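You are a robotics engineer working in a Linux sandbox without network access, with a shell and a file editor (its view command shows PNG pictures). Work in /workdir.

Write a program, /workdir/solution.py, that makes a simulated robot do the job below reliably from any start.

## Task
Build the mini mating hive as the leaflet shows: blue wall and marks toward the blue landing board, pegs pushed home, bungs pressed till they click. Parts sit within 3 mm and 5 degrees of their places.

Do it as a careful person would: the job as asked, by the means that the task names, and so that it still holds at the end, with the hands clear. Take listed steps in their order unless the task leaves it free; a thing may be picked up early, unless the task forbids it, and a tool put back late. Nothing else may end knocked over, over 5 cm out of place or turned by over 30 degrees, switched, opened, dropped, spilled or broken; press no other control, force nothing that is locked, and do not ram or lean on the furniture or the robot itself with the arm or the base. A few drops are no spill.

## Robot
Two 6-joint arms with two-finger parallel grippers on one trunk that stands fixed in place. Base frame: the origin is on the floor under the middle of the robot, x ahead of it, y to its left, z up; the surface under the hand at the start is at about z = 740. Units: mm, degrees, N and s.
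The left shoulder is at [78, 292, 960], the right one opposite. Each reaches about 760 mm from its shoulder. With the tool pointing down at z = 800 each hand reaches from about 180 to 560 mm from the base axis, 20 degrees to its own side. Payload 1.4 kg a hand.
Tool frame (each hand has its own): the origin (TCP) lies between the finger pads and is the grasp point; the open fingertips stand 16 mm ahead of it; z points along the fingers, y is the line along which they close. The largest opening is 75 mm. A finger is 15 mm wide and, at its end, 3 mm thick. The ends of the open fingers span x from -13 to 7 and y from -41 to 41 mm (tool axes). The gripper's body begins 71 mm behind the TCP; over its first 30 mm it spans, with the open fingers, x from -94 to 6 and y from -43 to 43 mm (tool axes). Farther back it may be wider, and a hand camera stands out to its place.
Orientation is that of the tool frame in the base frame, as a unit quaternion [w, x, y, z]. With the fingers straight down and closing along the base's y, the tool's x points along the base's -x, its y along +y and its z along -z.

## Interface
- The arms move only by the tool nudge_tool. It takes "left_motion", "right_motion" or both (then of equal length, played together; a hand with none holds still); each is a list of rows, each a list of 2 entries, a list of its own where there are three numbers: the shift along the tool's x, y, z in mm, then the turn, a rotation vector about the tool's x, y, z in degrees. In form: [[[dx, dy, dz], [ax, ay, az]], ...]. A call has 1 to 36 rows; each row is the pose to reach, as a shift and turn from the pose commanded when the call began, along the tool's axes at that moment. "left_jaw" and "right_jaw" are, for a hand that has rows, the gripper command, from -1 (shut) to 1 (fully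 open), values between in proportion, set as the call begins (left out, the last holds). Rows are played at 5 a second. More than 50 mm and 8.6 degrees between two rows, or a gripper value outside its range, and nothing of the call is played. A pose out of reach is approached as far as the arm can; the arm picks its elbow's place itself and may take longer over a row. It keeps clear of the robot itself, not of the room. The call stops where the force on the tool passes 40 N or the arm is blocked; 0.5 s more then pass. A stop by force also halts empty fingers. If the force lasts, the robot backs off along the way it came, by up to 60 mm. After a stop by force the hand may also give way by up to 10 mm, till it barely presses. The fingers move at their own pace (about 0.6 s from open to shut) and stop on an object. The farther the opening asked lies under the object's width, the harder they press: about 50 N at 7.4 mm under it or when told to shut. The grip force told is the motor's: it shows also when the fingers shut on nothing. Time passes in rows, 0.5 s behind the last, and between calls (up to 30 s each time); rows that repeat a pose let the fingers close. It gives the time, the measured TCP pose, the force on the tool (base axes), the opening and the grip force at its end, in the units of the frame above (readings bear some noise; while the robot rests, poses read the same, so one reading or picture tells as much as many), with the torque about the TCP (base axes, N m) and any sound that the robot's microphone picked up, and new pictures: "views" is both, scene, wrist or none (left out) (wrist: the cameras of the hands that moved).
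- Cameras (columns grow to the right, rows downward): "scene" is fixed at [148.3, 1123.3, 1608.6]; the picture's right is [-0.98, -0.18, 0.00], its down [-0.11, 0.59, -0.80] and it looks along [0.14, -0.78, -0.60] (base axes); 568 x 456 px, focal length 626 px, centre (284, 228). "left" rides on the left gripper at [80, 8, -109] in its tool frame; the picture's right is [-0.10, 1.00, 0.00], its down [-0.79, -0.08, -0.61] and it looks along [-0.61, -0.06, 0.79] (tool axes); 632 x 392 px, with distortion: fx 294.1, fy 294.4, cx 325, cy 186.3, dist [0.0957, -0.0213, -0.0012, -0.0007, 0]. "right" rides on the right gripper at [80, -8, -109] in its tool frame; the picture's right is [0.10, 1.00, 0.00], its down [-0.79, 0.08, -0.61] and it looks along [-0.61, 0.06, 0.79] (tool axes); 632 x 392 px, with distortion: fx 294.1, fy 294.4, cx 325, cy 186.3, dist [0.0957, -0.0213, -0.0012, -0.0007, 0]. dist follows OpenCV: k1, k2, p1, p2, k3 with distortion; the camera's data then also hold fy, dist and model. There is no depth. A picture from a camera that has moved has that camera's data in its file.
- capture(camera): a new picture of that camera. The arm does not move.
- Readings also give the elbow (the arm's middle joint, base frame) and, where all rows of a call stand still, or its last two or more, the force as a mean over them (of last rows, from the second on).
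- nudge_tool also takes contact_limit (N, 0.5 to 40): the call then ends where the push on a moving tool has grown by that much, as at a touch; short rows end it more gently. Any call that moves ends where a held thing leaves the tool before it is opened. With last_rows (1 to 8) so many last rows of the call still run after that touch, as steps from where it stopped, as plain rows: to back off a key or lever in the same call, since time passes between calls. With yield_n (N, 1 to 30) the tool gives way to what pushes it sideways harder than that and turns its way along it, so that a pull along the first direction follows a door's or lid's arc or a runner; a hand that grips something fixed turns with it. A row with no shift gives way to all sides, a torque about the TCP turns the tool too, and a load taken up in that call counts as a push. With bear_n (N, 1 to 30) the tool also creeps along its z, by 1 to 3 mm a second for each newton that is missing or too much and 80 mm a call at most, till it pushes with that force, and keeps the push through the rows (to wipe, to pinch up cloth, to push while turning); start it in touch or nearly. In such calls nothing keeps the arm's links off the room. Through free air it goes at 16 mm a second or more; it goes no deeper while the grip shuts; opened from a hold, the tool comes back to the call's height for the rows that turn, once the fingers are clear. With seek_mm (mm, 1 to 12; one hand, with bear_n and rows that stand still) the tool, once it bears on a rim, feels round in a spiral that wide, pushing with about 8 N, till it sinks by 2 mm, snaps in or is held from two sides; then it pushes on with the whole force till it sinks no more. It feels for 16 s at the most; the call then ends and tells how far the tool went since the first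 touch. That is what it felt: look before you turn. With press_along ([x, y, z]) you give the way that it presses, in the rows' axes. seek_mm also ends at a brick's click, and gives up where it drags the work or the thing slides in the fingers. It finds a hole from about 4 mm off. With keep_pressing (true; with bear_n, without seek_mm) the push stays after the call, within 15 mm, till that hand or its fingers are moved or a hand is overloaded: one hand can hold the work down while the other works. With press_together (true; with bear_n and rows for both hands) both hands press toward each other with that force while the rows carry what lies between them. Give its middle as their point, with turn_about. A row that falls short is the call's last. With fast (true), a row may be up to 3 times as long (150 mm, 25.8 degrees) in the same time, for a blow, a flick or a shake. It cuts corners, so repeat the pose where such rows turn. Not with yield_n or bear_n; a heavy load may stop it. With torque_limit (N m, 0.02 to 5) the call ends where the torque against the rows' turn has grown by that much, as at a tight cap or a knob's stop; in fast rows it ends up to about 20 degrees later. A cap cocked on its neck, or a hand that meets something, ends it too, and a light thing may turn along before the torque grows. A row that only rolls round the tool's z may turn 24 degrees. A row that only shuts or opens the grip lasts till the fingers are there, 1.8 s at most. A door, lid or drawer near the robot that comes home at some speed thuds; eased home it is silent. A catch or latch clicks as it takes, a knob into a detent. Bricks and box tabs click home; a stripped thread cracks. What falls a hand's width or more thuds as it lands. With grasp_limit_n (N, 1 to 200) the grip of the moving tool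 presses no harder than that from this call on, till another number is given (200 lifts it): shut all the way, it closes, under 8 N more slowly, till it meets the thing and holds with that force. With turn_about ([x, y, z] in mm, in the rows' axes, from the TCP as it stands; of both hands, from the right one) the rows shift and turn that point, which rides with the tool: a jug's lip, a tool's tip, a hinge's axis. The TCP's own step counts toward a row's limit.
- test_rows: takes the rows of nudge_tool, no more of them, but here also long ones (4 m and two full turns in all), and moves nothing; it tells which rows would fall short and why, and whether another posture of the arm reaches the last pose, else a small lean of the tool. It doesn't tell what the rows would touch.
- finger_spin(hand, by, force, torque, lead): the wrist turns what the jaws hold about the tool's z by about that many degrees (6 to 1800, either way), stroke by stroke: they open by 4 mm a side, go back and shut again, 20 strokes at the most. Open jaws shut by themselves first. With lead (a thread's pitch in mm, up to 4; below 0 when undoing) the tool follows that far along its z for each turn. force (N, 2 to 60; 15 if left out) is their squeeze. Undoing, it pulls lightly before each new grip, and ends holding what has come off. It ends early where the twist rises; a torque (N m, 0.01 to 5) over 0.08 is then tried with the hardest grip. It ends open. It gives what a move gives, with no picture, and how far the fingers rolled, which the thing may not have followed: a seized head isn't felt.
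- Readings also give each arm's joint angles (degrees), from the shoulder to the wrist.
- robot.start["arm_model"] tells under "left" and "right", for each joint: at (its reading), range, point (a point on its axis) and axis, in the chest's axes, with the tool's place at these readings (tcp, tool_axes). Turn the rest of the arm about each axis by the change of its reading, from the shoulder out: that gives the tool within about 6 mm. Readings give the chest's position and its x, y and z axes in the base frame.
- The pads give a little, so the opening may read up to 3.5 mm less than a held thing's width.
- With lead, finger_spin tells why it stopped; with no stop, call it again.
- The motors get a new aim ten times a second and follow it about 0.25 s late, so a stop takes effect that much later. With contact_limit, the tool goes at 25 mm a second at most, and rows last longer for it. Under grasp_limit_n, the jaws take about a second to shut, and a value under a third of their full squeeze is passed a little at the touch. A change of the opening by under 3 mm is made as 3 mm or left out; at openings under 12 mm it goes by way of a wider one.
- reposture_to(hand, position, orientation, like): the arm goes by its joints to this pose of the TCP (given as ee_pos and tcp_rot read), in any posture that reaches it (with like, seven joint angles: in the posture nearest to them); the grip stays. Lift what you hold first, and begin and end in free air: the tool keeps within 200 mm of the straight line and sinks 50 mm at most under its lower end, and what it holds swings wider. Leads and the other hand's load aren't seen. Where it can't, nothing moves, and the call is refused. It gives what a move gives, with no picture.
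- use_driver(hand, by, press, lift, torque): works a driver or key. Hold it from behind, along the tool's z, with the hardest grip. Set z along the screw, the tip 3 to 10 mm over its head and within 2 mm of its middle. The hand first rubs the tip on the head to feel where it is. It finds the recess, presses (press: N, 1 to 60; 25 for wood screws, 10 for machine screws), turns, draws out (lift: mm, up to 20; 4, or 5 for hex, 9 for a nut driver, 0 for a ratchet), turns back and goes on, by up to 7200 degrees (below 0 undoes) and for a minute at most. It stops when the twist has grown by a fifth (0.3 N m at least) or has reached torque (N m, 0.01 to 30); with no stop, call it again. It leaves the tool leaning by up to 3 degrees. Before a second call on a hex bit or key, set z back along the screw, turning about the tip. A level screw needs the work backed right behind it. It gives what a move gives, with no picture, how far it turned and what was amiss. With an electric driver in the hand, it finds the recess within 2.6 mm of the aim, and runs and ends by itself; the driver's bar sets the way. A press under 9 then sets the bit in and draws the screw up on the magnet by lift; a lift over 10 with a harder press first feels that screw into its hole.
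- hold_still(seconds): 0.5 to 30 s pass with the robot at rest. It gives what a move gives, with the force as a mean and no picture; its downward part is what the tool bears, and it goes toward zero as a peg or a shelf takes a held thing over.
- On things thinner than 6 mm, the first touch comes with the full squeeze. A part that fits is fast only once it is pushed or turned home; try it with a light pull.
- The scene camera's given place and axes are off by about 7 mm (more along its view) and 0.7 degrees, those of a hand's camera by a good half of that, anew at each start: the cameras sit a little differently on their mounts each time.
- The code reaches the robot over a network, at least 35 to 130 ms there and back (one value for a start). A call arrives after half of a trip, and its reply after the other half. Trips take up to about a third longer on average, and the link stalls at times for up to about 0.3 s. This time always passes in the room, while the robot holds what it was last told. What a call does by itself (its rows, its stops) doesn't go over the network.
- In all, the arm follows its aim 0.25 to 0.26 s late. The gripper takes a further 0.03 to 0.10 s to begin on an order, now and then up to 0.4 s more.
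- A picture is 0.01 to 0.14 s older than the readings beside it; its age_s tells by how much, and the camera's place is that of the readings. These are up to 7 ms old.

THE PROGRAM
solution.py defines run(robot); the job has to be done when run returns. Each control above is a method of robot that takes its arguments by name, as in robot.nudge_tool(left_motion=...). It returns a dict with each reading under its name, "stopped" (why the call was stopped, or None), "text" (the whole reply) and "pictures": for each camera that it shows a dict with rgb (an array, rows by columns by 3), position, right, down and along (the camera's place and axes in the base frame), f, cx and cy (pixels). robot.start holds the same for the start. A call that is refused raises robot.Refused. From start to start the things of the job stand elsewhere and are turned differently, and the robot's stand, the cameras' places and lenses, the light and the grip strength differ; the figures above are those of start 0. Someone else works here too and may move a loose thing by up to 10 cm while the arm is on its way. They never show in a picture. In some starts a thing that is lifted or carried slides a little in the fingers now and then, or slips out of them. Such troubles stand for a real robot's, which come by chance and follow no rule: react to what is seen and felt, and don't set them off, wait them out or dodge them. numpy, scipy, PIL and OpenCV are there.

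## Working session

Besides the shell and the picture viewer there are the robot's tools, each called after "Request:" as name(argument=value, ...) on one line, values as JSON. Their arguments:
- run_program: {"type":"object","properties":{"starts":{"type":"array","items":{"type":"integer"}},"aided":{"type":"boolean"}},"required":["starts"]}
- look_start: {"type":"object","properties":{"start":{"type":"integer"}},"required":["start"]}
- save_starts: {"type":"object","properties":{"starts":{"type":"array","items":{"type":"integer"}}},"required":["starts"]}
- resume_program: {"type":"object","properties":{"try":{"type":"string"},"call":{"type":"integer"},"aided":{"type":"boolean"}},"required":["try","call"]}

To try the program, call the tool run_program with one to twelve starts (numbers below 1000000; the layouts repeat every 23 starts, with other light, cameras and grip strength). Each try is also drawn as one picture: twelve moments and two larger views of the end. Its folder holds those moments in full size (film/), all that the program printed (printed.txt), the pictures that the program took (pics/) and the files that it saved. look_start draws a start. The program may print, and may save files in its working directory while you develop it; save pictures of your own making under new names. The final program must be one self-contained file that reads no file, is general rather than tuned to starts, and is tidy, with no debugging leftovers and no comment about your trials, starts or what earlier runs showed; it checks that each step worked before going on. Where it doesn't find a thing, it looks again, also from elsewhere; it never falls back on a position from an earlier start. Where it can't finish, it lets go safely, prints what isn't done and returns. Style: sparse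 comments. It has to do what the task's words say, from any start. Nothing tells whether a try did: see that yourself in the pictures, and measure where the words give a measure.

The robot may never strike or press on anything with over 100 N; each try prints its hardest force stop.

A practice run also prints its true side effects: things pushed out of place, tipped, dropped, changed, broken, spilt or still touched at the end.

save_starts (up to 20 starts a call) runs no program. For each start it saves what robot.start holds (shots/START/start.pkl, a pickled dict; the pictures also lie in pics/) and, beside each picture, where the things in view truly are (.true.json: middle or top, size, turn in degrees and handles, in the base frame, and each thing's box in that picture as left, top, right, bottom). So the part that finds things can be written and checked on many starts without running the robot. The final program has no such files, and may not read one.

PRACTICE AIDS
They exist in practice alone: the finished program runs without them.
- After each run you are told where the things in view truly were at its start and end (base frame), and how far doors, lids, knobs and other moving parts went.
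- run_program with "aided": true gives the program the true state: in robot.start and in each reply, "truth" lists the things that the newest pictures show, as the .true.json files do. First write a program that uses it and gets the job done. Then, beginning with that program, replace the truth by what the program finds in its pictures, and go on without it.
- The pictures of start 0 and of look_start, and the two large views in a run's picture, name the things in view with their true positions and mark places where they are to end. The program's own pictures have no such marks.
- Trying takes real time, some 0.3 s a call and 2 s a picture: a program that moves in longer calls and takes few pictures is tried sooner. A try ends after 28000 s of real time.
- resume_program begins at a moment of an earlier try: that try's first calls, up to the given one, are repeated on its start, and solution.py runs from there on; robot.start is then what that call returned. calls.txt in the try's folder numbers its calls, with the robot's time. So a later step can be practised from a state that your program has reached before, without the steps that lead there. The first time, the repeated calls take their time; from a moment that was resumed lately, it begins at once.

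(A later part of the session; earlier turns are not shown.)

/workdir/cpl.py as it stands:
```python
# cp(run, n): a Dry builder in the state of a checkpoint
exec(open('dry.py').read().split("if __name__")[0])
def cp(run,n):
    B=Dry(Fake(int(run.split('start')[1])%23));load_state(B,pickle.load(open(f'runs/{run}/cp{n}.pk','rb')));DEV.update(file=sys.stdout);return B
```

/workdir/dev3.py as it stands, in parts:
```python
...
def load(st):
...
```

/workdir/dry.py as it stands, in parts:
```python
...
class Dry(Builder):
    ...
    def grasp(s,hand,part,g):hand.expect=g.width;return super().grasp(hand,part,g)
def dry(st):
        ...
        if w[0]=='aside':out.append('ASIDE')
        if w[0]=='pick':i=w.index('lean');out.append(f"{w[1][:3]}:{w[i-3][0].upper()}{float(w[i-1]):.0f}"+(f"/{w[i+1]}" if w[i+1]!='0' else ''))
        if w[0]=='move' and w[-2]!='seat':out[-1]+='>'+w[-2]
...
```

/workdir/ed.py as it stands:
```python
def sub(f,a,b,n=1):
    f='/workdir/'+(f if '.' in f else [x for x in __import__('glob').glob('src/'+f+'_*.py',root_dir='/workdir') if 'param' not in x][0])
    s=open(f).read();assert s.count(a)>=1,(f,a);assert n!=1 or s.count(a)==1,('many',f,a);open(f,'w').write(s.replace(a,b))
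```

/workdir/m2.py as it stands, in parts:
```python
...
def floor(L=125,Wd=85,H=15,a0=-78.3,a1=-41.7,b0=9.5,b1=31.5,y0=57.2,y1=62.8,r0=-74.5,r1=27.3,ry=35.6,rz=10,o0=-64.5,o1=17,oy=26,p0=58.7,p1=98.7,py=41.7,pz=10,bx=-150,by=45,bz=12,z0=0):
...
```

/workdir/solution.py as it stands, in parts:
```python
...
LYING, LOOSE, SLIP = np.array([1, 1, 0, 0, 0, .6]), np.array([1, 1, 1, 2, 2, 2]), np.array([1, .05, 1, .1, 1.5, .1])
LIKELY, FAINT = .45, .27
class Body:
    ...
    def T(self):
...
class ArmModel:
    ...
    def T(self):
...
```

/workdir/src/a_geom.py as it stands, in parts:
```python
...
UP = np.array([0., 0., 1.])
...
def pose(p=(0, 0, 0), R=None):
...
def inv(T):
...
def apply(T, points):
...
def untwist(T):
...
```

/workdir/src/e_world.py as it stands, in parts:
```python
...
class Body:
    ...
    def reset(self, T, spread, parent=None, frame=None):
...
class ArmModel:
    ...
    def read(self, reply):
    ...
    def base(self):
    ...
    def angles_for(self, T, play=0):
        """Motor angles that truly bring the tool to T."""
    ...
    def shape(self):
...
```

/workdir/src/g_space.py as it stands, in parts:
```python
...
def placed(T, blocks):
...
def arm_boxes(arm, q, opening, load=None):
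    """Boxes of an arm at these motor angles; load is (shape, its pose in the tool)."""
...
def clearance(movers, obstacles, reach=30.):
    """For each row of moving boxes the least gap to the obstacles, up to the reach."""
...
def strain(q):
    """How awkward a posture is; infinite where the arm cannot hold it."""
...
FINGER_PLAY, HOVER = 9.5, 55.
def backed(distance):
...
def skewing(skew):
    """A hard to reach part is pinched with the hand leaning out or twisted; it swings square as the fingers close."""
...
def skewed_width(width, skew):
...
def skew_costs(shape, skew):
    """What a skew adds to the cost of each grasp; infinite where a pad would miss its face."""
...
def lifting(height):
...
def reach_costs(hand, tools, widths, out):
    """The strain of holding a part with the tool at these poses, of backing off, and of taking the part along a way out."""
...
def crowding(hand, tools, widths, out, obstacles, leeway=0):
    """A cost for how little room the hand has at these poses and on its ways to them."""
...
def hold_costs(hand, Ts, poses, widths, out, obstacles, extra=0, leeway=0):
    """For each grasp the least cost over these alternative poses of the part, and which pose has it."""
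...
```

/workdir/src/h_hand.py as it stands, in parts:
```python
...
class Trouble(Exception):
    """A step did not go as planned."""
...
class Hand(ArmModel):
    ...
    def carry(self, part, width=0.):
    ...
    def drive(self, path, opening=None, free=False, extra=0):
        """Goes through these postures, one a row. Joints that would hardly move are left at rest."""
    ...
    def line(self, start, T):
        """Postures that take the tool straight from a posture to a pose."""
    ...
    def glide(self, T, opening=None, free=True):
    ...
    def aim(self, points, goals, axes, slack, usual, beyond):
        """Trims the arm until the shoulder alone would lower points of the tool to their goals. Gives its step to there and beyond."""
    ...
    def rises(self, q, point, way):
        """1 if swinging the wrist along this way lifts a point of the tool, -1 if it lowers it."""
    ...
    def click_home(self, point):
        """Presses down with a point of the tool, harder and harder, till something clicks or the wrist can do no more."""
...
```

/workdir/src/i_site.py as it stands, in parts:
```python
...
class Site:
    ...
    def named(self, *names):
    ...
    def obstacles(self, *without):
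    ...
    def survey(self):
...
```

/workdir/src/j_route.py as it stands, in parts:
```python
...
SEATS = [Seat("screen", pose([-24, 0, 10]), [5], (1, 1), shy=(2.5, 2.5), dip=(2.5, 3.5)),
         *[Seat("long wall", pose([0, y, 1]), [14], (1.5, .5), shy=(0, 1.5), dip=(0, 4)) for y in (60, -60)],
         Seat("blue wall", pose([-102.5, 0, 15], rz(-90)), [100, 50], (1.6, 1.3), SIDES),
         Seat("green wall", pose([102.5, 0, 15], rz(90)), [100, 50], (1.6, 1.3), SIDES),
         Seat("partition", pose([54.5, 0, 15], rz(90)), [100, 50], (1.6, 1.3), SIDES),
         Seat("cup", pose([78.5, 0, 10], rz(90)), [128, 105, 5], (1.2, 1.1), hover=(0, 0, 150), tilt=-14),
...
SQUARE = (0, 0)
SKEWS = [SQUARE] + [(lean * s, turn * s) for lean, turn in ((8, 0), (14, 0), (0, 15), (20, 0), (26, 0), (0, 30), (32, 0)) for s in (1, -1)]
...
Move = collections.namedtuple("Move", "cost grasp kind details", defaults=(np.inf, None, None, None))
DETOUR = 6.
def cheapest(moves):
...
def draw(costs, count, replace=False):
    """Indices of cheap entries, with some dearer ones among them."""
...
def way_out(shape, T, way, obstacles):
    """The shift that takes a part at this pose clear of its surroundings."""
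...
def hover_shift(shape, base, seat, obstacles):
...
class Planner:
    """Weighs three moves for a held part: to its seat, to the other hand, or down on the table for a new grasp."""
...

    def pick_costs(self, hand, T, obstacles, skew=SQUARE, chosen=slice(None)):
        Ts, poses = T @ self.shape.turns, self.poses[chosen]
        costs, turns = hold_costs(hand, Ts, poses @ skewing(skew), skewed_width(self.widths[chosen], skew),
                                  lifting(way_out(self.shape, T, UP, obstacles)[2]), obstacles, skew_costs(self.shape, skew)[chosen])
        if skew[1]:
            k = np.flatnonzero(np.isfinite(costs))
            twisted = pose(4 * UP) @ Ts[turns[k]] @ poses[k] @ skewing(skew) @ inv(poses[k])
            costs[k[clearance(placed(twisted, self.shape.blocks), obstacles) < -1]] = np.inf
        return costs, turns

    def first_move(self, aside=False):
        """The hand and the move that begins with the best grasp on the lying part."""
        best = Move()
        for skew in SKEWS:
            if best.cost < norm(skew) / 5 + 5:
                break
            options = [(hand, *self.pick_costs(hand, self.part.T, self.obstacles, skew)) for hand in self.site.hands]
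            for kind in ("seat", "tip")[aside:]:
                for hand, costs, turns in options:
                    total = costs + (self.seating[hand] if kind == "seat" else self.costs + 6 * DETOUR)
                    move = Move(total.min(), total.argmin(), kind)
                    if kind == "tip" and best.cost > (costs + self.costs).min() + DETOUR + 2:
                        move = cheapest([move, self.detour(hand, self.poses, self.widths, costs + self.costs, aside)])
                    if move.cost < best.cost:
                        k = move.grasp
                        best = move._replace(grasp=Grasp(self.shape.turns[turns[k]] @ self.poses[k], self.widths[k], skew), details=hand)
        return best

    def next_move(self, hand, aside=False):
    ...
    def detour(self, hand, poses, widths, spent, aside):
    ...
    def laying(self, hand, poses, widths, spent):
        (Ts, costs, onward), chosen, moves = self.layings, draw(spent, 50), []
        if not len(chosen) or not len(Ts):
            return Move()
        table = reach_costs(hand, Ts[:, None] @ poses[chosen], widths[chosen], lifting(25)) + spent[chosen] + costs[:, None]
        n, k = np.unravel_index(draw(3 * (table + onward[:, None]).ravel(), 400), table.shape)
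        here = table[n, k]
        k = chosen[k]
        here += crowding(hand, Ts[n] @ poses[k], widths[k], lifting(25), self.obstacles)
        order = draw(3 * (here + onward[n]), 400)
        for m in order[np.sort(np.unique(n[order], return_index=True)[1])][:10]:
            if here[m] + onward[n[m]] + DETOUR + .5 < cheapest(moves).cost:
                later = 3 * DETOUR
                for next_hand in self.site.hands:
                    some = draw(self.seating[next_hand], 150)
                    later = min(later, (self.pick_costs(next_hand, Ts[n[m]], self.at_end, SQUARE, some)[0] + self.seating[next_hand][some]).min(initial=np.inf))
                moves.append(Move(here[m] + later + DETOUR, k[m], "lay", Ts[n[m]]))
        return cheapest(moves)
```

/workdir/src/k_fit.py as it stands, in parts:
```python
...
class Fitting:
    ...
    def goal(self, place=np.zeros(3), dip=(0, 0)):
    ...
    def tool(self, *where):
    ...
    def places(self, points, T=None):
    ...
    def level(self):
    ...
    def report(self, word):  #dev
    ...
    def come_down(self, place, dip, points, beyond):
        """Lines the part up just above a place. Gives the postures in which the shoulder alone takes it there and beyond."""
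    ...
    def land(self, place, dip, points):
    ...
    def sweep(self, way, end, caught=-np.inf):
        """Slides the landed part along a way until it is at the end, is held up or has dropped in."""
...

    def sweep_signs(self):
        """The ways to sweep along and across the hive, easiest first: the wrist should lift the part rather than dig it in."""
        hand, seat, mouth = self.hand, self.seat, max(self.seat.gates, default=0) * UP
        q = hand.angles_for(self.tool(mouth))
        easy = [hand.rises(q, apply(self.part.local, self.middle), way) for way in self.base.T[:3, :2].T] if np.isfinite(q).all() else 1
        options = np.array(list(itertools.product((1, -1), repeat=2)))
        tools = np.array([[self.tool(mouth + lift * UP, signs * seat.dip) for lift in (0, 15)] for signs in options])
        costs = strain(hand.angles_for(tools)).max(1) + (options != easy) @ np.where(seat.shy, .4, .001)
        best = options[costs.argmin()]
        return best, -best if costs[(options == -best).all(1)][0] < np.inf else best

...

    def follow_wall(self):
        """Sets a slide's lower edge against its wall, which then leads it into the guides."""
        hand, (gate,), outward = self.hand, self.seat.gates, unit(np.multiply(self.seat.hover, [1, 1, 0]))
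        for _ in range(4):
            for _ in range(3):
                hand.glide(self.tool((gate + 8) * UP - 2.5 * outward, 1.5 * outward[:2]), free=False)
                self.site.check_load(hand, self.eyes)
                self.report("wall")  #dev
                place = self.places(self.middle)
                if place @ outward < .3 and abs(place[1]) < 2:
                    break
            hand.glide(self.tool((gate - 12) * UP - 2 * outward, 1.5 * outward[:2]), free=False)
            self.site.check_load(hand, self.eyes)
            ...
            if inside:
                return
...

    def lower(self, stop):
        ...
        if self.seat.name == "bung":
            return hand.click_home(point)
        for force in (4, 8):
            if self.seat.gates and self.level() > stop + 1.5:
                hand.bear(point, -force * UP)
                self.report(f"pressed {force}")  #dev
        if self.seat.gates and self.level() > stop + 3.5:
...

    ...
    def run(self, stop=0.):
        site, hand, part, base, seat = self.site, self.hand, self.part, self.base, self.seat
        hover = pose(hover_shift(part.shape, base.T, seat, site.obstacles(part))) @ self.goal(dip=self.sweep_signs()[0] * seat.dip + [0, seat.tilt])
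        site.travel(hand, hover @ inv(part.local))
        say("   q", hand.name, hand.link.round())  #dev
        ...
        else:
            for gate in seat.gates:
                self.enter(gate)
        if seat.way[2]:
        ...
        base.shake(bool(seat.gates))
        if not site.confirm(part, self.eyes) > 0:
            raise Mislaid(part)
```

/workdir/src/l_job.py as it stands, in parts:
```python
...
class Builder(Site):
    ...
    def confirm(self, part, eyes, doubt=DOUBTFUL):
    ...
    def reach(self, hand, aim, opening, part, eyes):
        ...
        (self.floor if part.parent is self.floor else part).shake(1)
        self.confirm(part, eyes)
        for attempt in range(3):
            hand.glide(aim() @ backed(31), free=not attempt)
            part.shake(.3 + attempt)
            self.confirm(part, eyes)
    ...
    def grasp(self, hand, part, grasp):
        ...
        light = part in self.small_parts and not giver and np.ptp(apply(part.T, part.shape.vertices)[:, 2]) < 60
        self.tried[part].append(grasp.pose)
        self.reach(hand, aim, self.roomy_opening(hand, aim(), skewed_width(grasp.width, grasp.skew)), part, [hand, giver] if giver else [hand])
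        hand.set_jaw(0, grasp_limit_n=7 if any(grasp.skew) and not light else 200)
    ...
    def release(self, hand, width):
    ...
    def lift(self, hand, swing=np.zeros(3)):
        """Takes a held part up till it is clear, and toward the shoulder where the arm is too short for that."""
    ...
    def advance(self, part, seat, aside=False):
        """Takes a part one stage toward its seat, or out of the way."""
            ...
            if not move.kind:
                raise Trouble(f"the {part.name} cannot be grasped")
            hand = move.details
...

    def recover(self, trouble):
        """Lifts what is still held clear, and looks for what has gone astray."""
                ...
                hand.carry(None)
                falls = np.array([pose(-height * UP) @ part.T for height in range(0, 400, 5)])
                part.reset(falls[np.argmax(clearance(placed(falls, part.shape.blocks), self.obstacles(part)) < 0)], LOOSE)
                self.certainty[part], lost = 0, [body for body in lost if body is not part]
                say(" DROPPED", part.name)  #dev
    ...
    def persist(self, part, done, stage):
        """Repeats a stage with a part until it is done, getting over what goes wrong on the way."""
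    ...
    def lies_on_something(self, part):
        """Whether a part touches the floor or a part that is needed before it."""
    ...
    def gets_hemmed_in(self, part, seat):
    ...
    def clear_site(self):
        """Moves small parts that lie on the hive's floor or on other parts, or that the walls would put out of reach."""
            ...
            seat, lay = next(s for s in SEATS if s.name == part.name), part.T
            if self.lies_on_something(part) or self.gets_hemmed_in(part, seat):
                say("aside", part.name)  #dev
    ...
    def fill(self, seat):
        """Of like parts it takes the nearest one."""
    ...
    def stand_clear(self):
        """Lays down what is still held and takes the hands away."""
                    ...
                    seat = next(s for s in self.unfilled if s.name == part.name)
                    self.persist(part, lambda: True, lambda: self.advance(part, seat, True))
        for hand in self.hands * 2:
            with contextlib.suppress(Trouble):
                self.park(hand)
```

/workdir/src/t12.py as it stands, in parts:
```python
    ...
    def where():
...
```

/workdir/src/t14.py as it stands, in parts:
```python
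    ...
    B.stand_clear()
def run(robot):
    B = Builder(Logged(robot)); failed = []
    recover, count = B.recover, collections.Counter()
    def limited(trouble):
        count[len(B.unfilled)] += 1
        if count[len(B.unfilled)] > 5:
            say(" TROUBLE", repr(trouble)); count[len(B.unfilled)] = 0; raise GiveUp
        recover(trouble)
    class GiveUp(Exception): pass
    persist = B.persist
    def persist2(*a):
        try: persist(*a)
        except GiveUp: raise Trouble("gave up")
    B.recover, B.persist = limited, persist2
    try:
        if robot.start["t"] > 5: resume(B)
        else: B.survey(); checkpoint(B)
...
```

```bash
cd /workdir; cat > e2.py <<'EOF'
from ed import sub
sub('l','''        self.tried[part].append(grasp.pose)
''','')
sub('l','''        self.confirm(part, eyes)
        for attempt in range(3):
''','''        self.confirm(part, eyes)
        self.tried[part].append(inv(part.T) @ aim())
        for attempt in range(3):
''')
s=open('src/k_fit.py').read()
a=s.index('    def sweep_signs');b=s.index('    def follow_wall')
s=s[:a]+'''    def choose_sweeps(self, hover):
        """The dip that the arm can hold, and the ways to sweep along and across the hive: the wrist should lift the part rather than dig it in."""
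        hand, seat, mouth = self.hand, self.seat, max(self.seat.gates, default=0) * UP
        q = hand.angles_for(self.tool(mouth))
        easy = [hand.rises(q, apply(self.part.local, self.middle), way) for way in self.base.T[:3, :2].T] if np.isfinite(q).all() else 1
        options = np.array(list(itertools.product((1, -1), repeat=2)))
        for dip in np.outer([1, .5, 0], seat.dip):
            tools = np.array([[self.tool(place, signs * dip) for place in (mouth, mouth + 15 * UP, hover)] for signs in options])
            costs = strain(hand.angles_for(tools)).max(1) + (options != easy) @ np.where(seat.shy, .4, .001)
            if costs.min() < np.inf:
                break
        best = options[costs.argmin()]
        return dip, (best, -best if costs[(options == -best).all(1)][0] < np.inf else best)

    def enter(self, gate, dip, choices):
        """Passes a gate: straight, by landing short of the opening and sliding across it, or by trying places round it."""
        hand, seat = self.hand, self.seat
        points, tilt = self.foot if gate == seat.gates[0] else self.part.shape.vertices, np.array([0, seat.tilt * (gate > 50)])
        spread = np.ptp(self.places(self.foot, self.goal(dip=tilt))[:, 2]) / 2
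        deep, spiral = max(gate - 7, -2) - spread, (.6 * n ** .5 * np.array([np.cos(2.4 * n), np.sin(2.4 * n)]) * seat.slack for n in itertools.count())

        def inside():
            return self.level() < gate - seat.bite

        for attempt in range(6):
            shy = np.array(seat.shy) if any(seat.shy) else 2.5 * (np.argsort(np.argsort(seat.slack)) == attempt % 3 - 1)
            signs = choices[attempt // 3]
            if shy.any():
                self.land(np.r_[-signs * shy, gate], signs * dip + tilt, points)
                for axis in np.flatnonzero(shy):
                    self.sweep(signs[axis] * np.eye(3)[axis], 2, gate - 3)
                for push in (1.5, -1.5, -3):
                    hand.glide(self.tool(np.r_[push * signs * (shy > 0), deep], tilt), free=False)
                    self.report(f"pushed {push}")  #dev
                    if inside():
                        break
            else:
                arc = self.come_down(gate * UP, tilt, points, 1.5)
                hand.drive(np.vstack([arc, hand.line(arc[-1], self.tool(deep * UP, tilt))]))
            self.report(f"ENTER {self.part.name} {gate} try {attempt} {'ok' if inside() else 'no'}")  #dev
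            for offset in itertools.islice(spiral, 4):
                if not inside():
                    rise = hand.line(hand.link, self.tool(np.r_[offset, gate + spread + 3], tilt))
                    hand.drive(np.vstack([rise, hand.line(rise[-1], self.tool(np.r_[offset, deep], tilt))]))
                    self.report(f"PECK {self.part.name} {offset.round(1)} {'ok' if inside() else 'no'}")  #dev
            if inside():
                return
            hand.glide(pose(3 * UP) @ hand.T, free=False)
        raise Trouble(f"the {self.part.name} does not go in")

'''+s[b:]
open('src/k_fit.py','w').write(s)
sub('k','''            return hand.click_home(point)
        for force in (4, 8):''','''            hand.click_home(point)
            if not hand.clicked and self.level() > 8:
                raise Trouble("the bung is stuck")
            return
        for force in (4, 8):''')
sub('k','''        hover = pose(hover_shift(part.shape, base.T, seat, site.obstacles(part))) @ self.goal(dip=self.sweep_signs()[0] * seat.dip + [0, seat.tilt])
''','''        shift = hover_shift(part.shape, base.T, seat, site.obstacles(part)) @ base.T[:3, :3]
        dip, sweeps = self.choose_sweeps(shift)
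        hover = self.goal(shift, sweeps[0] * dip + [0, seat.tilt])
''')
sub('k','self.enter(gate)','self.enter(gate, dip, sweeps)')
sub('k','if not site.confirm(part, self.eyes) > 0:','if not site.confirm(part, self.eyes, LIKELY if seat.gates else DOUBTFUL) > 0:')
sub('l','''                    self.persist(part, lambda: True, lambda: self.advance(part, seat, True))
''','''                    self.persist(part, lambda: True, lambda: self.advance(part, seat, True))
        for hand in [hand for hand in self.hands if hand.load]:
            with contextlib.suppress(Trouble):
                hand.glide(self.fallen(hand.load) @ inv(hand.load.local), free=False)
            with contextlib.suppress(Trouble):
                hand.carry(None)
                self.release(hand, hand.width)
''')
sub('l','''                falls = np.array([pose(-height * UP) @ part.T for height in range(0, 400, 5)])
                part.reset(falls[np.argmax(clearance(placed(falls, part.shape.blocks), self.obstacles(part)) < 0)], LOOSE)
''','''                part.reset(self.fallen(part), LOOSE)
''')
sub('l','''    def recover(self, trouble):''','''    def fallen(self, part):
        """The pose straight below at which a part meets something."""
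        falls = np.array([pose(-height * UP) @ part.T for height in range(0, 400, 3)])
        return falls[np.argmax(clearance(placed(falls, part.shape.blocks), self.obstacles(part)) < 0)]

    def recover(self, trouble):''')
open('src/m_main.py','w').write('''

def run(robot):
    builder = Builder(robot)
    try:
        builder.survey()
        builder.clear_site()
        while builder.unfilled:
            builder.fill(builder.unfilled[0])
    except (Trouble, robot.Refused) as reason:
        print(f"Stopped: {reason}. Not fitted: {', '.join(seat.name for seat in builder.unfilled)}.")
    else:
        print("The hive is built.")
    finally:
        builder.stand_clear()
''')
sub('dry.py',"""+(f"/{w[i+1]}" if w[i+1]!='0' else ''))""","""+(f"/{w[i+1]}" if w[i+1]!='0,0' else ''))""")
EOF
python3 e2.py
(timeout 560 python3 dry.py 0 1 2 3 4 5 6 7 8 9 10 11 > v/o1.txt 2>&1 & timeout 560 python3 dry.py 12 13 14 15 16 17 18 19 20 21 22 > v/o2.txt 2>&1; wait); cat v/o1.txt v/o2.txt
```

```text
0 cpu40 t1062 pics269 ASIDE peg:L11>lay ASIDE bun:L9>lay scr:L1 lon:L1x2 blu:L1 gre:L2 par:L1 cup:R2 lad:R2 fra:R3 fra:R2x2 fra:R5/8,0 yel:L3 whi:L10>pass T(ree way for the right arm) cov:R2 lid:L1 peg:R10>pass peg:L10>lay peg:R2 bun:L2 bun:R1
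1 cpu37 t1051 pics260 ASIDE bun:L37>pass>lay scr:L1 lon:L1 lon:L2 blu:L1 gre:L1 par:L1 cup:R8>pass lad:R3 fra:L7/-8,0 fra:L8/-14,0 fra:R4 fra:R2 yel:L3 whi:R4 cov:L2 lid:L0 peg:L8/14,0 peg:R9>lay peg:L2 bun:R9>pass bun:R10>pass
2 cpu41 t1012 pics255 ASIDE peg:L15/-8,0>lay ASIDE bun:L10>lay ASIDE whi:L27>lay scr:L1 lon:L6/8,0 lon:L5/-8,0 blu:L1 gre:L9>pass par:L1 cup:R3 lad:R2 fra:L3 fra:R5 fra:R3 fra:R2 yel:L3 T(white slide cannot be graspe)x11 **FAIL cov:L2 lid:L1 peg:L3 peg:L11>lay peg:L2 bun:L8 bun:L2
3 cpu34 t1047 pics270 ASIDE bun:R26>lay ASIDE whi:L14>lay ASIDE yel:R12>lay scr:L1 lon:L1x2 blu:L1 gre:L1 par:L1 cup:R11 lad:R2 fra:R3 fra:R2x2 fra:R1 yel:R4 whi:L5 cov:L2 lid:L0 peg:L9/20,0 peg:R9>lay peg:L2 bun:L2 bun:R10>pass
4 cpu28 t1005 pics259 ASIDE bun:R26>lay scr:L1 lon:L6/8,0 lon:L4/-8,0 blu:L1 gre:L9>pass par:L1 cup:R2 lad:R2 fra:R3 fra:R2x3 yel:L2 whi:R2 cov:L2 lid:L1 peg:L3 peg:R2 bun:L2 bun:R11>pass
5 cpu31 t998 pics257 ASIDE peg:R10>lay scr:L2 lon:L8/14,0 lon:L2 blu:L1 gre:L9>pass par:L1 cup:R7/8,0 lad:R2 fra:R3 fra:R2x2 fra:R1 yel:R15/-8,0>pass whi:L9>pass cov:R3 lid:L1 peg:L3 peg:R1 bun:L2 bun:R2
6 cpu29 t1004 pics256 ASIDE peg:L10>lay ASIDE bun:R10>lay scr:L1 lon:L2 lon:L6/8,0 blu:L1 gre:L1 par:L1 cup:R7/-8,0 lad:R2 fra:R3x2 fra:R2x2 yel:R9>pass whi:R2 cov:L2 lid:L0 peg:R14/-8,0>pass peg:L3 bun:L5 bun:R2
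7 cpu31 t991 pics255 ASIDE T(peg cannot be grasped)x11 ASIDE bun:L9>lay scr:L1 lon:L7/-14,0 lon:L7/-20,0 blu:L1 gre:L7/-8,0 par:L6/-8,0 cup:R11>lay cup:R2 lad:R2 fra:R3 fra:R2x2 fra:R5/8,0 yel:L4 whi:R3 cov:L2 lid:L2 peg:L2 peg:R12>lay peg:R2 bun:R3 bun:L4
8 cpu30 t1024 pics252 ASIDE bun:L38>lay ASIDE bun:L18/-20,0>lay scr:L1 lon:L13/-8,0>pass lon:L6/14,0 blu:L1 gre:L2 par:L2 cup:R9>pass lad:R2 fra:R6 fra:R4 fra:R3 fra:R2 yel:L4 whi:R2 cov:L2 lid:L1 peg:L4 peg:R2 bun:L5 bun:L2
9 cpu35 t1090 pics273 ASIDE peg:L9>lay ASIDE bun:L8>lay ASIDE bun:R26>lay ASIDE whi:L13>lay ASIDE yel:R12>lay scr:L1 lon:L1x2 blu:L1 gre:L1 par:L1 cup:R2 lad:R2 fra:R2x2 fra:R1x2 yel:R5 whi:L6 cov:R2 lid:L1 peg:L2x2 bun:L2 bun:R10>pass
10 cpu27 t982 pics254 ASIDE bun:L9>lay ASIDE bun:L9>lay scr:L1 lon:L1x2 blu:L1 gre:L4 par:L1 cup:R3 lad:R2 fra:R2x2 fra:R1x2 yel:L5 whi:L9>pass cov:R2 lid:L1 peg:L2 peg:R2 bun:L1 bun:L3
11 cpu26 t980 pics253 ASIDE bun:L9>lay scr:R1 lon:L7/-8,0 lon:L5/-14,0 blu:L1 gre:L8/-14,0 par:L1 cup:R3 lad:R2 fra:R3 fra:R2x2 fra:R5/8,0 yel:L3 whi:L9>pass cov:L2 lid:L1 peg:L4 peg:R2 bun:L2 bun:L3
12 cpu39 t1081 pics268 ASIDE whi:L14>lay ASIDE yel:R26>lay scr:L1 lon:L13/-8,0>pass lon:L6/-14,0 blu:L1 gre:L5/-8,0 par:L2 cup:R3 lad:R12/32,0 fra:R9>pass fra:R6 fra:R6/8,0 fra:R7/14,0 yel:R8>pass whi:L6 cov:L2 lid:L1 peg:R12>pass peg:R7 bun:L2 bun:R2
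13 cpu31 t1043 pics262 ASIDE peg:R25>lay ASIDE peg:L9>lay ASIDE bun:L9>lay scr:L7/14,0 lon:L1x2 blu:L1 gre:L1 par:L1 cup:R3 lad:R2 fra:R2 fra:R1x3 yel:L3 whi:R3 cov:L2 lid:L1 peg:R10>lay peg:L2x2 bun:L2x2
14 cpu34 t1060 pics264 ASIDE bun:L9>lay ASIDE whi:L32/-8,0>lay scr:L1 lon:L1x2 blu:L1 gre:L1 par:L1 cup:R2 lad:R8/14,0 fra:L2x2 fra:R2x2 yel:L3 whi:L15>pass cov:L2 lid:L1 peg:L10>lay peg:L1 peg:L9>lay peg:L2 bun:L2x2
15 cpu38 t1059 pics262 ASIDE whi:R26>lay scr:L1 lon:L10/-26,0 lon:L9/26,0 blu:L1 gre:L5/-8,0 par:L6/14,0 cup:R11>lay cup:L3 lad:R3 fra:L6/-8,0 fra:R8/8,0x2 fra:R8/20,0 yel:R9>pass whi:L8>pass cov:R9>pass lid:L1 peg:L2 peg:R2 bun:L1 bun:L3
16 cpu36 t982 pics258 ASIDE peg:L11>lay ASIDE bun:R10>lay ASIDE whi:R13>lay scr:L1 lon:L6/14,0 lon:L6/-14,0 blu:L1 gre:L6/-8,0 par:L1 cup:R3 lad:R9/14,0 fra:R9>pass fra:R5 fra:R3 fra:R5 T(yellow slide cannot be grasp)x11 **FAIL whi:R2 cov:L2 lid:L1 peg:L4 peg:R2 bun:L1 bun:L3
17 cpu37 t1140 pics282 ASIDE bun:R37>lay ASIDE bun:L9>lay ASIDE whi:R34/20,0>lay scr:L1 lon:R10>pass lon:L9/-14,0 blu:L1 gre:L9>pass par:L2 cup:R10/20,0 lad:R2 fra:R3 fra:R2x2 fra:R5/8,0 yel:L2 whi:R26>lay whi:L9>pass cov:L2 lid:L1 peg:R9>pass peg:R2 bun:R3 bun:L3
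18 cpu31 t1021 pics270 ASIDE peg:L10>lay ASIDE bun:R9>lay ASIDE yel:R16>lay scr:L5/8,0 lon:L1x2 blu:L1 gre:L1 par:L1 cup:R3 lad:R2 fra:R2x2 fra:R1 fra:R2 yel:R5 whi:R4 cov:L2 lid:L1 peg:L2 peg:L9>lay peg:L2 bun:L2 bun:R2
19 cpu41 t1100 pics262 ASIDE peg:L10>lay ASIDE bun:L9>lay ASIDE bun:L10>lay scr:L2 lon:L1 lon:L2 blu:L1 gre:L10>pass par:L1 cup:L8/-14,0 lad:R3 fra:L2 fra:L1 fra:L2x2 yel:L22/0,15>lay yel:L5 T(ree way for the left arm) whi:R4 cov:L2 lid:L0 peg:L8/8,0 peg:L4 bun:L2x2
20 cpu34 t1048 pics261 ASIDE bun:L10>lay ASIDE bun:R10>lay scr:L2 lon:L1x2 blu:L1 gre:L1 par:L1 cup:R8/14,0 lad:R2 fra:L3 fra:L2 fra:R2x2 yel:R14/-8,0>pass whi:L13>pass cov:R3 lid:L1 peg:L10>lay peg:L1 peg:R2 bun:L2 bun:R2
21 cpu33 t1113 pics279 ASIDE bun:L10>lay ASIDE bun:R26>lay scr:L1 lon:L1x2 blu:L1 gre:L9>pass par:L1 cup:R8>pass lad:R2 fra:L2 fra:L3x2 fra:R7/8,0 yel:L3 whi:L4 cov:L2 lid:L0 peg:L7/-14,0 peg:R9>lay peg:L2 bun:R10>pass bun:L2
22 cpu28 t1036 pics263 ASIDE bun:L17/-26,0>lay ASIDE bun:L9>lay scr:L4/8,0 lon:L1x2 blu:L1 gre:L1 par:L1 cup:R2 lad:R6/8,0 fra:R2x2 fra:R1x2 yel:R39>lay yel:R8>pass whi:R3 cov:L2 lid:L0 peg:L7/14,0 peg:R8>pass bun:L1 bun:L2
```

```bash
cd /workdir; grep -n -i "white" v/dry2.txt | head; cat > q1.py <<'EOF'
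exec(open('dry.py').read().split("if __name__")[0])
B=dry(16);p=B.named('yellow slide')[0];seat=[s for s in SEATS if s.name==p.name][0]
print(untwist(p.T).round(), untwist(inv(B.floor.T)@p.T).round())
P=Planner(B,p,seat,B.unfilled)
for b in B.world.bodies:
    if b is not p:
        c=clearance(placed(p.T[None],p.shape.blocks),placed(b.T,b.shape.blocks),60)[0]
        if c<50:print(b.name,round(c,1),untwist(b.T).round())
for sk in SKEWS+[(8,15),(-8,15),(8,-15),(-8,-15),(0,45),(0,-45)]:
    out=[]
    for h in B.hands:
        Ts=p.T@p.shape.turns
        c0=hold_costs(h,Ts,P.poses@skewing(sk),skewed_width(P.widths,sk),lifting(25),P.obstacles)[0]
        c=P.pick_costs(h,p.T,P.obstacles,sk)[0]
        out+=[np.isfinite(c0).sum(),np.isfinite(c0+skew_costs(p.shape,sk)).sum(),np.isfinite(c).sum()]
        if np.isfinite(c0).any():out+=[untwist(P.poses[c0.argmin()]).round(),P.widths[c0.argmin()]]
    print(sk,*out)
EOF
python3 q1.py; rm -f v/a.png; python3 mp.py 2 16
```

```text
20:  21    50 aside white slide
21:  21    50  pick white slide left lay 27.1 lean 0,0 w 40.0 [   0.    7.   90.  101. -101.   42.]
25:  26    63  move white slide left lay 25.3
312: 262   695  TROUBLE Trouble('the white slide cannot be grasped')
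313: 262   695  TROUBLE Trouble('the white slide cannot be grasped')
314: 262   695  TROUBLE Trouble('the white slide cannot be grasped')
315: 262   695  TROUBLE Trouble('the white slide cannot be grasped')
316: 262   695  TROUBLE Trouble('the white slide cannot be grasped')
317: 262   695  TROUBLE Trouble('the white slide cannot be grasped')
318: 262   695  TROUBLE Trouble('the white slide cannot be grasped')
[223. 182. 742.  77.  -2.  -0.] [ -65. -221.    2.   61.   58.   75.]
room 0.1 [0. 0. 0. 0. 0. 0.]
small rack 0.2 [279. 118. 740.   0.   0. -90.]
screen 12.8 [ 289.  238.  740.   -0.   -0. -100.]
white slide 17.8 [276. 162. 745. -86.  30. -30.]
bung 45.2 [302.  60. 765.  -0.  -0. -49.]
(0, 0) 0 0 0 0 0 0
(8, 0) 0 0 0 0 0 0
(-8, 0) 0 0 0 0 0 0
(14, 0) 0 0 0 0 0 0
(-14, 0) 0 0 0 0 0 0
(0, 15) 0 0 0 0 0 0
(0, -15) 0 0 0 0 0 0
(20, 0) 0 0 0 0 0 0
(-20, 0) 0 0 0 0 0 0
(26, 0) 0 0 0 0 0 0
(-26, 0) 0 0 0 0 0 0
(0, 30) 0 0 0 0 0 0
(0, -30) 0 0 0 0 0 0
(32, 0) 0 0 0 0 0 0
(-32, 0) 0 0 0 0 0 0
(8, 15) 0 0 0 0 0 0
(-8, 15) 0 0 0 0 0 0
(8, -15) 0 0 0 0 0 0
(-8, -15) 0 0 0 0 0 0
(0, 45) 0 0 0 0 0 0
(0, -45) 0 0 0 0 0 0
```

View /workdir/v/a.png

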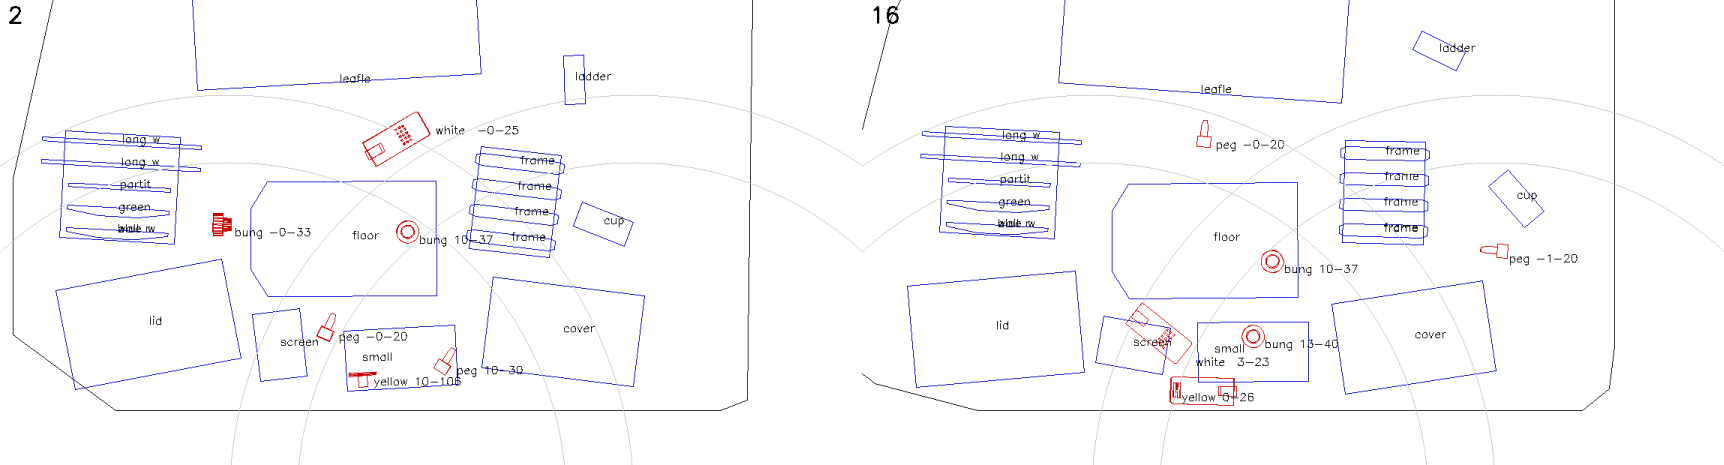

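```bash
cd /workdir; cat > q1.py <<'EOF'
exec(open('dry.py').read().split("if __name__")[0])
B=dry(16);p=B.named('yellow slide')[0];seat=[s for s in SEATS if s.name==p.name][0]
for b in B.named('screen','white slide'):b.known=False
P=Planner(B,p,seat,B.unfilled)
for sk in [(0,0),(8,0),(-8,0),(14,0),(-14,0),(0,15),(0,-15),(0,30),(0,-30)]:
    for h in B.hands:
        tools=p.T@P.poses@skewing(sk);w=skewed_width(P.widths,sk)
        r=reach_costs(h,tools,w,lifting(25));k=np.flatnonzero(np.isfinite(r))
        if not len(k):print(sk,h.name,'unreachable');continue
        q=h.angles_for(tools[k]);bx=arm_boxes(h,q,w[k]+FINGER_PLAY)
        c=clearance(bx,P.obstacles);m=c.argmax()
        near=min((clearance((bx[0][m:m+1],bx[1][m:m+1]),placed(b.T,b.shape.blocks))[0],b.name) for b in B.world.bodies if b.known and b is not p)
        print(sk,h.name,len(k),round(c.max(),1),near[1],w[k[m]].round(),(inv(p.T)@tools[k[m]])[:3,3].round(),tools[k[m]][:3,2].round(2),skew_costs(p.shape,sk)[k[m]].round(1),np.isfinite(P.pick_costs(h,p.T,P.obstacles,sk)[0]).sum(),np.isfinite(crowding(h,tools[k],w[k],lifting(25),P.obstacles)).sum())
print(way_out(p.shape,p.T,UP,P.obstacles))
EOF
python3 q1.py
```

```text
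(0, 0) left 147 -0.2 small rack 40.0 [ 0. 13. 93.] [ 0.02  0.03 -1.  ] 0.0 0 0
(0, 0) right 73 4.7 room 40.0 [-0. 13. 31.] [ 0.02  0.03 -1.  ] 0.0 0 0
(8, 0) left 97 -0.4 small rack 43.0 [ 1. 13. 93.] [-0.12  0.04 -0.99] inf 0 0
(8, 0) right 66 -6.1 room 43.0 [-1. 12. 37.] [ 0.16  0.03 -0.99] 3.9 0 0
(-8, 0) left 118 -1.4 small rack 43.0 [ 1. 13. 34.] [-0.12 -0.22 -0.97] 4.0 0 0
(-8, 0) right 64 -4.7 small rack 43.0 [  1.   5. 100.] [-0.11  0.73 -0.68] 4.1 0 0
(14, 0) left 74 -1.9 small rack 45.0 [ 2. 13. 93.] [-0.22  0.04 -0.98] inf 0 0
(14, 0) right 75 -16.0 room 45.0 [-2. 13. 93.] [ 0.26  0.03 -0.96] inf 0 0
(-14, 0) left 75 -8.4 small rack 45.0 [ 2. 13. 48.] [-0.22 -0.22 -0.95] inf 0 0
(-14, 0) right 52 -6.3 small rack 45.0 [ 2.  5. 86.] [-0.21  0.71 -0.67] 5.1 0 0
(0, 15) left 146 -1.1 small rack 46.0 [ 0. 13. 34.] [ 0.02 -0.23 -0.97] 7.1 0 0
(0, 15) right 63 -2.8 small rack 46.0 [ 0.  7. 97.] [ 0.03  0.53 -0.85] 6.9 0 0
(0, -15) left 93 1.4 room 46.0 [ 0. 13. 31.] [ 0.01 -0.47 -0.88] 6.8 0 0
(0, -15) right 60 -13.6 room 46.0 [-0. 13. 31.] [ 0.02  0.03 -1.  ] 6.9 0 0
(0, 30) left 126 -7.8 room 55.0 [ 0. 13. 93.] [ 0.02  0.03 -1.  ] inf 0 0
(0, 30) right 45 -7.8 room 55.0 [ 0. 13. 93.] [ 0.02  0.03 -1.  ] inf 0 0
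(0, -30) left 68 -7.7 small rack 55.0 [ 0.  7. 97.] [ 0.03  0.53 -0.85] inf 0 0
(0, -30) right 44 -34.2 room 55.0 [ 0. 13. 24.] [ 0.02  0.03 -1.  ] inf 0 0
[ 0.  0. 50.]
```

```bash
cd /workdir; cat > q1.py <<'EOF'
exec(open('dry.py').read().split("if __name__")[0])
B=dry(16);p=B.named('yellow slide')[0];seat=[s for s in SEATS if s.name==p.name][0]
for b in B.named('screen','white slide'):b.known=False
P=Planner(B,p,seat,B.unfilled)
for h,sk in ((B.hands[1],(0,0)),(B.hands[0],(0,-15)),(B.hands[0],(0,0))):
        tools=p.T@P.poses@skewing(sk);w=skewed_width(P.widths,sk)
        r=reach_costs(h,tools,w,lifting(25));k=np.flatnonzero(np.isfinite(r))
        c=clearance(arm_boxes(h,h.angles_for(tools[k]),w[k]+FINGER_PLAY),P.obstacles)
        for m in k[np.argsort(-c)[:3]]:
            out=[]
            for T in (tools[m],tools[m]@backed(18),tools[m]@backed(55),pose(20*UP)@tools[m],pose(50*UP)@tools[m]):
                bx=arm_boxes(h,h.angles_for(T[None]),w[m]+FINGER_PLAY)
                out.append(min((round(clearance((bx[0][:,i:i+1],bx[1][:,i:i+1]),placed(b.T,b.shape.blocks[j:j+1]))[0],1),i,b.name,j) for i in range(bx[0].shape[1]) for b in (B.room,B.small_rack) for j in range(len(b.shape.blocks))))
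            print(h.name,sk,tools[m][:3,3].round(),tools[m][:3,0].round(2),tools[m][:3,2].round(2),h.angles_for(tools[m]).round(),' '.join(f'{a}:{b}-{c[:4]}{d}' for a,b,c,d in out))
EOF
python3 q1.py; python3 - <<'EOF'
import json
for s in (16,):
    import glob
    for f in glob.glob(f'/workdir/shots/{s}/**/*scene.true.json',recursive=True):
        for t in json.load(open(f)) if isinstance(json.load(open(f)),list) else json.load(open(f))['things']:
            if 'slide' in str(t.get('name')):print(t)
EOF
```

```text
right (0, 0) [222. 155. 762.] [-0.02 -1.   -0.03] [ 0.02  0.03 -1.  ] [ 71.  71.  40.  68.  90. -18.] 4.7:0-room4 6.3:6-room1 5.8:6-room1 6.7:6-room1 7.0:6-room1
right (0, 0) [222. 159. 759.] [-0.01 -0.96 -0.29] [ 0.03  0.29 -0.96] [ 70.  54.  75.  36.  85. -18.] 1.1:0-room4 6.5:14-room1 5.2:6-room1 7.1:14-room1 6.7:6-room1
right (0, 0) [222. 152. 761.] [-0.01 -0.96 -0.29] [ 0.03  0.29 -0.96] [ 69.  53.  77.  35.  85. -19.] 1.0:12-smal4 1.2:10-smal5 5.1:6-room1 6.9:6-room1 6.6:6-room1
left (0, -15) [222. 155. 762.] [-0.23  0.86 -0.46] [ 0.01 -0.47 -0.88] [ 30.  11. 154.   3.  66. -42.] 1.4:0-room4 3.9:17-room1 3.7:17-room1 4.1:2-smal5 4.3:17-room1
left (0, -15) [222. 165. 759.] [-0.23  0.95 -0.22] [ 0.02 -0.23 -0.97] [ 37.  14. 147.  13.  80. -37.] 1.2:0-room4 3.1:17-room1 3.8:13-room1 3.4:17-room1 4.7:13-room1
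left (0, -15) [220.  91. 775.] [-0.25  0.93  0.28] [ 0.03  0.29 -0.96] [ 59.  38. 109.  50. 100. -14.] -3.3:2-smal5 -0.4:1-smal5 1.1:13-room1 -2.2:1-smal5 2.6:13-room1
left (0, 0) [220.  95. 776.] [0.02 1.   0.03] [ 0.02  0.03 -1.  ] [ 56.  26. 125.  33.  92. -33.] -0.2:1-smal5 0.4:1-smal5 2.9:13-room1 -0.2:1-smal5 4.1:13-room1
left (0, 0) [220.  91. 775.] [0.01 0.96 0.29] [ 0.03  0.29 -0.96] [ 61.  38. 110.  49. 100. -28.] -0.3:2-smal1 3.5:14-room1 2.2:13-room1 0.6:0-smal5 3.8:13-room1
left (0, 0) [220.  95. 772.] [0.02 1.   0.03] [ 0.02  0.03 -1.  ] [ 56.  26. 125.  32.  92. -33.] -0.4:1-smal5 0.2:1-smal5 2.9:13-room1 -0.4:1-smal5 4.1:13-room1
{'name': 'entrance slide', 'centre': [223.0, 134.0, 744.0], 'size': [40.0, 20.0, 96.0], 'yaw': -1.0, 'tilt': 77, 'foot_top_z': [723.0, 766.0], 'box': [359, 244, 388, 285]}
{'name': 'vent slide', 'centre': [308.0, 199.0, 753.0], 'size': [40.0, 20.0, 96.0], 'yaw': -39.0, 'tilt': 90, 'foot_top_z': [743.0, 763.0], 'box': [302, 264, 351, 294]}
```

```bash
cd /workdir; cat > e3.py <<'EOF'
from ed import sub
sub('j','''    def pick_costs(self, hand, T, obstacles, skew=SQUARE, chosen=slice(None)):''','''    def pick_costs(self, hand, T, obstacles, skew=SQUARE, chosen=slice(None), leeway=0):''')
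sub('j','skew_costs(self.shape, skew)[chosen])','skew_costs(self.shape, skew)[chosen], leeway)')
sub('j','''    def first_move(self, aside=False):''','''    def first_move(self, aside=False, leeway=0):''')
sub('j','self.pick_costs(hand, self.part.T, self.obstacles, skew))','self.pick_costs(hand, self.part.T, self.obstacles, skew, leeway=leeway))')
sub('j','''skew), details=hand)
        return best
''','''skew), details=hand)
        return best if best.kind or leeway else self.first_move(aside, 2)
''')
sub('j','''                later = 3 * DETOUR
                for next_hand in self.site.hands:
                    some = draw(self.seating[next_hand], 150)
                    later = min(later, (self.pick_costs(next_hand, Ts[n[m]], self.at_end, SQUARE, some)[0] + self.seating[next_hand][some]).min(initial=np.inf))
                moves.append(Move(here[m] + later + DETOUR, k[m], "lay", Ts[n[m]]))
        return cheapest(moves)
''','''                moves.append(Move(here[m] + self.cost_from(Ts[n[m]]) + DETOUR, k[m], "lay", Ts[n[m]]))
        return cheapest(moves)

    def cost_from(self, T):
        """The cost of going on with a part that lies at this pose: straight to its seat, or with any grasp and another detour."""
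        best = 4.5 * DETOUR
        for direct, hand in itertools.product((True, False), self.site.hands):
            onward = self.seating[hand] if direct else self.costs + 2.3 * DETOUR
            some = draw(onward, 150 if direct else 400)
            if onward.min() < best:
                best = min(best, (self.pick_costs(hand, T, self.at_end, SQUARE, some)[0] + onward[some]).min(initial=np.inf))
        return best
''')
sub('l','''                raise Trouble(f"the {part.name} cannot be grasped")''','''                self.certainty[part] = 0
                raise Trouble(f"the {part.name} cannot be grasped")''')
sub('l','''            if self.lies_on_something(part) or self.gets_hemmed_in(part, seat):''','''            in_the_way = self.lies_on_something(part)
            if in_the_way or self.gets_hemmed_in(part, seat) and Planner(self, part, seat, self.unfilled).first_move(True).kind:''')
sub('l','''            in_the_way = self.lies_on_something(part)
            if in_the_way or self.gets''','''            if self.lies_on_something(part) or self.gets''')
EOF
python3 e3.py; grep -B12 -A6 TROUBLE v/dry0.txt | cut -c1-150; grep -B8 -A4 TROUBLE v/dry19.txt | cut -c1-150
```

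```text
 236   630    ENTER yellow slide ok 38.6 [ 2.1 -0.4 38.6] [ 0.1 -1.5 -0.1] F [-0.1, -0.5, 0.6] floor [396.1  65.2]
 237   632    lowered 26.2 [ 0.7 -0.8 26.2] [ 0.   0.1 -0.1] F [-0.1, -0.5, 0.6] floor [396.1  65.2]
 240   637  deviation [0. 0.] [-0. -0.  0.  0.  0.  0.] 0.0
 240   637  pick white slide left pass 10.2 lean 0,0 w 40.0 [  0.   9.  57.  80. -80.  62.]
 243   649    at grasp [ 0.2  0.2 -0.8 -0.   0.   0. ] 62.0
 244   649    width 40.0 40.0 0.0
 245   652    in hand [-53.3  -0.   24.2 -80.2  80.2 -61.5]
 245   652  move white slide left pass 8.2
 249   665    at grasp [-0.   1.8  1.  -0.2  0.  -0. ] 35.8
 250   666    at grasp [-0.2  0.1  0.3 -0.   0.  -0. ] 35.8
 251   667    width 13.8 13.8 0.1
 254   671  move white slide right seat 0.6
 255   675  TROUBLE NoWay('no free way for the right arm')
 257   678  move white slide right seat 0.6
 258   684    q right [ 22.  13. 112.  30.  48. -58.]
 259   689    in hand [  41.9    0.    75.2  100.8 -100.8  -41.8]
 260   691    in hand [  41.9    0.    75.2  100.8 -100.8  -41.8]
 260   691    wall 57.1 [-1.  -0.3 57. ] [-0.2  1.4 -0.1] F [0.2, -0.5, -0.3] floor [396.1  65.2]
 261   694    in hand [  41.9    0.    75.2  100.8 -100.8  -41.8]
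 259   713    q left [57. 70. 36. 56. 91.  0.]
 259   714    in hand [-78.6  -0.   54.7 -90.8  90.8 -52.3]
 260   716    lowered -0.0 [ 0.3  0.5 -0.1] [0.1 0.1 0.1] F [0.3, -0.5, -0.2] floor [375.7 180.2]
 263   721  pick yellow slide left seat 4.8 lean 0,0 w 40.0 [   0.    7.   97.  110. -110.   30.]
 266   730    at grasp [-0.4  0.4 -0.2  0.  -0.1 -0.1] 62.0
 267   731    width 40.0 40.0 0.1
 268   734    in hand [ -41.5   -0.    87.8 -110.5  110.5  -29.5]
 268   734  move yellow slide left seat 2.3
 268   734  TROUBLE NoWay('no free way for the left arm')
 270   737  move yellow slide left seat 2.3
 271   742    q left [ 23.  24. 101.  69. 118. -64.]
 272   750    in hand [ -41.5   -0.    87.8 -110.5  110.5  -29.5]
 273   753    in hand [ -41.5   -0.    87.8 -110.5  110.5  -29.5]
```

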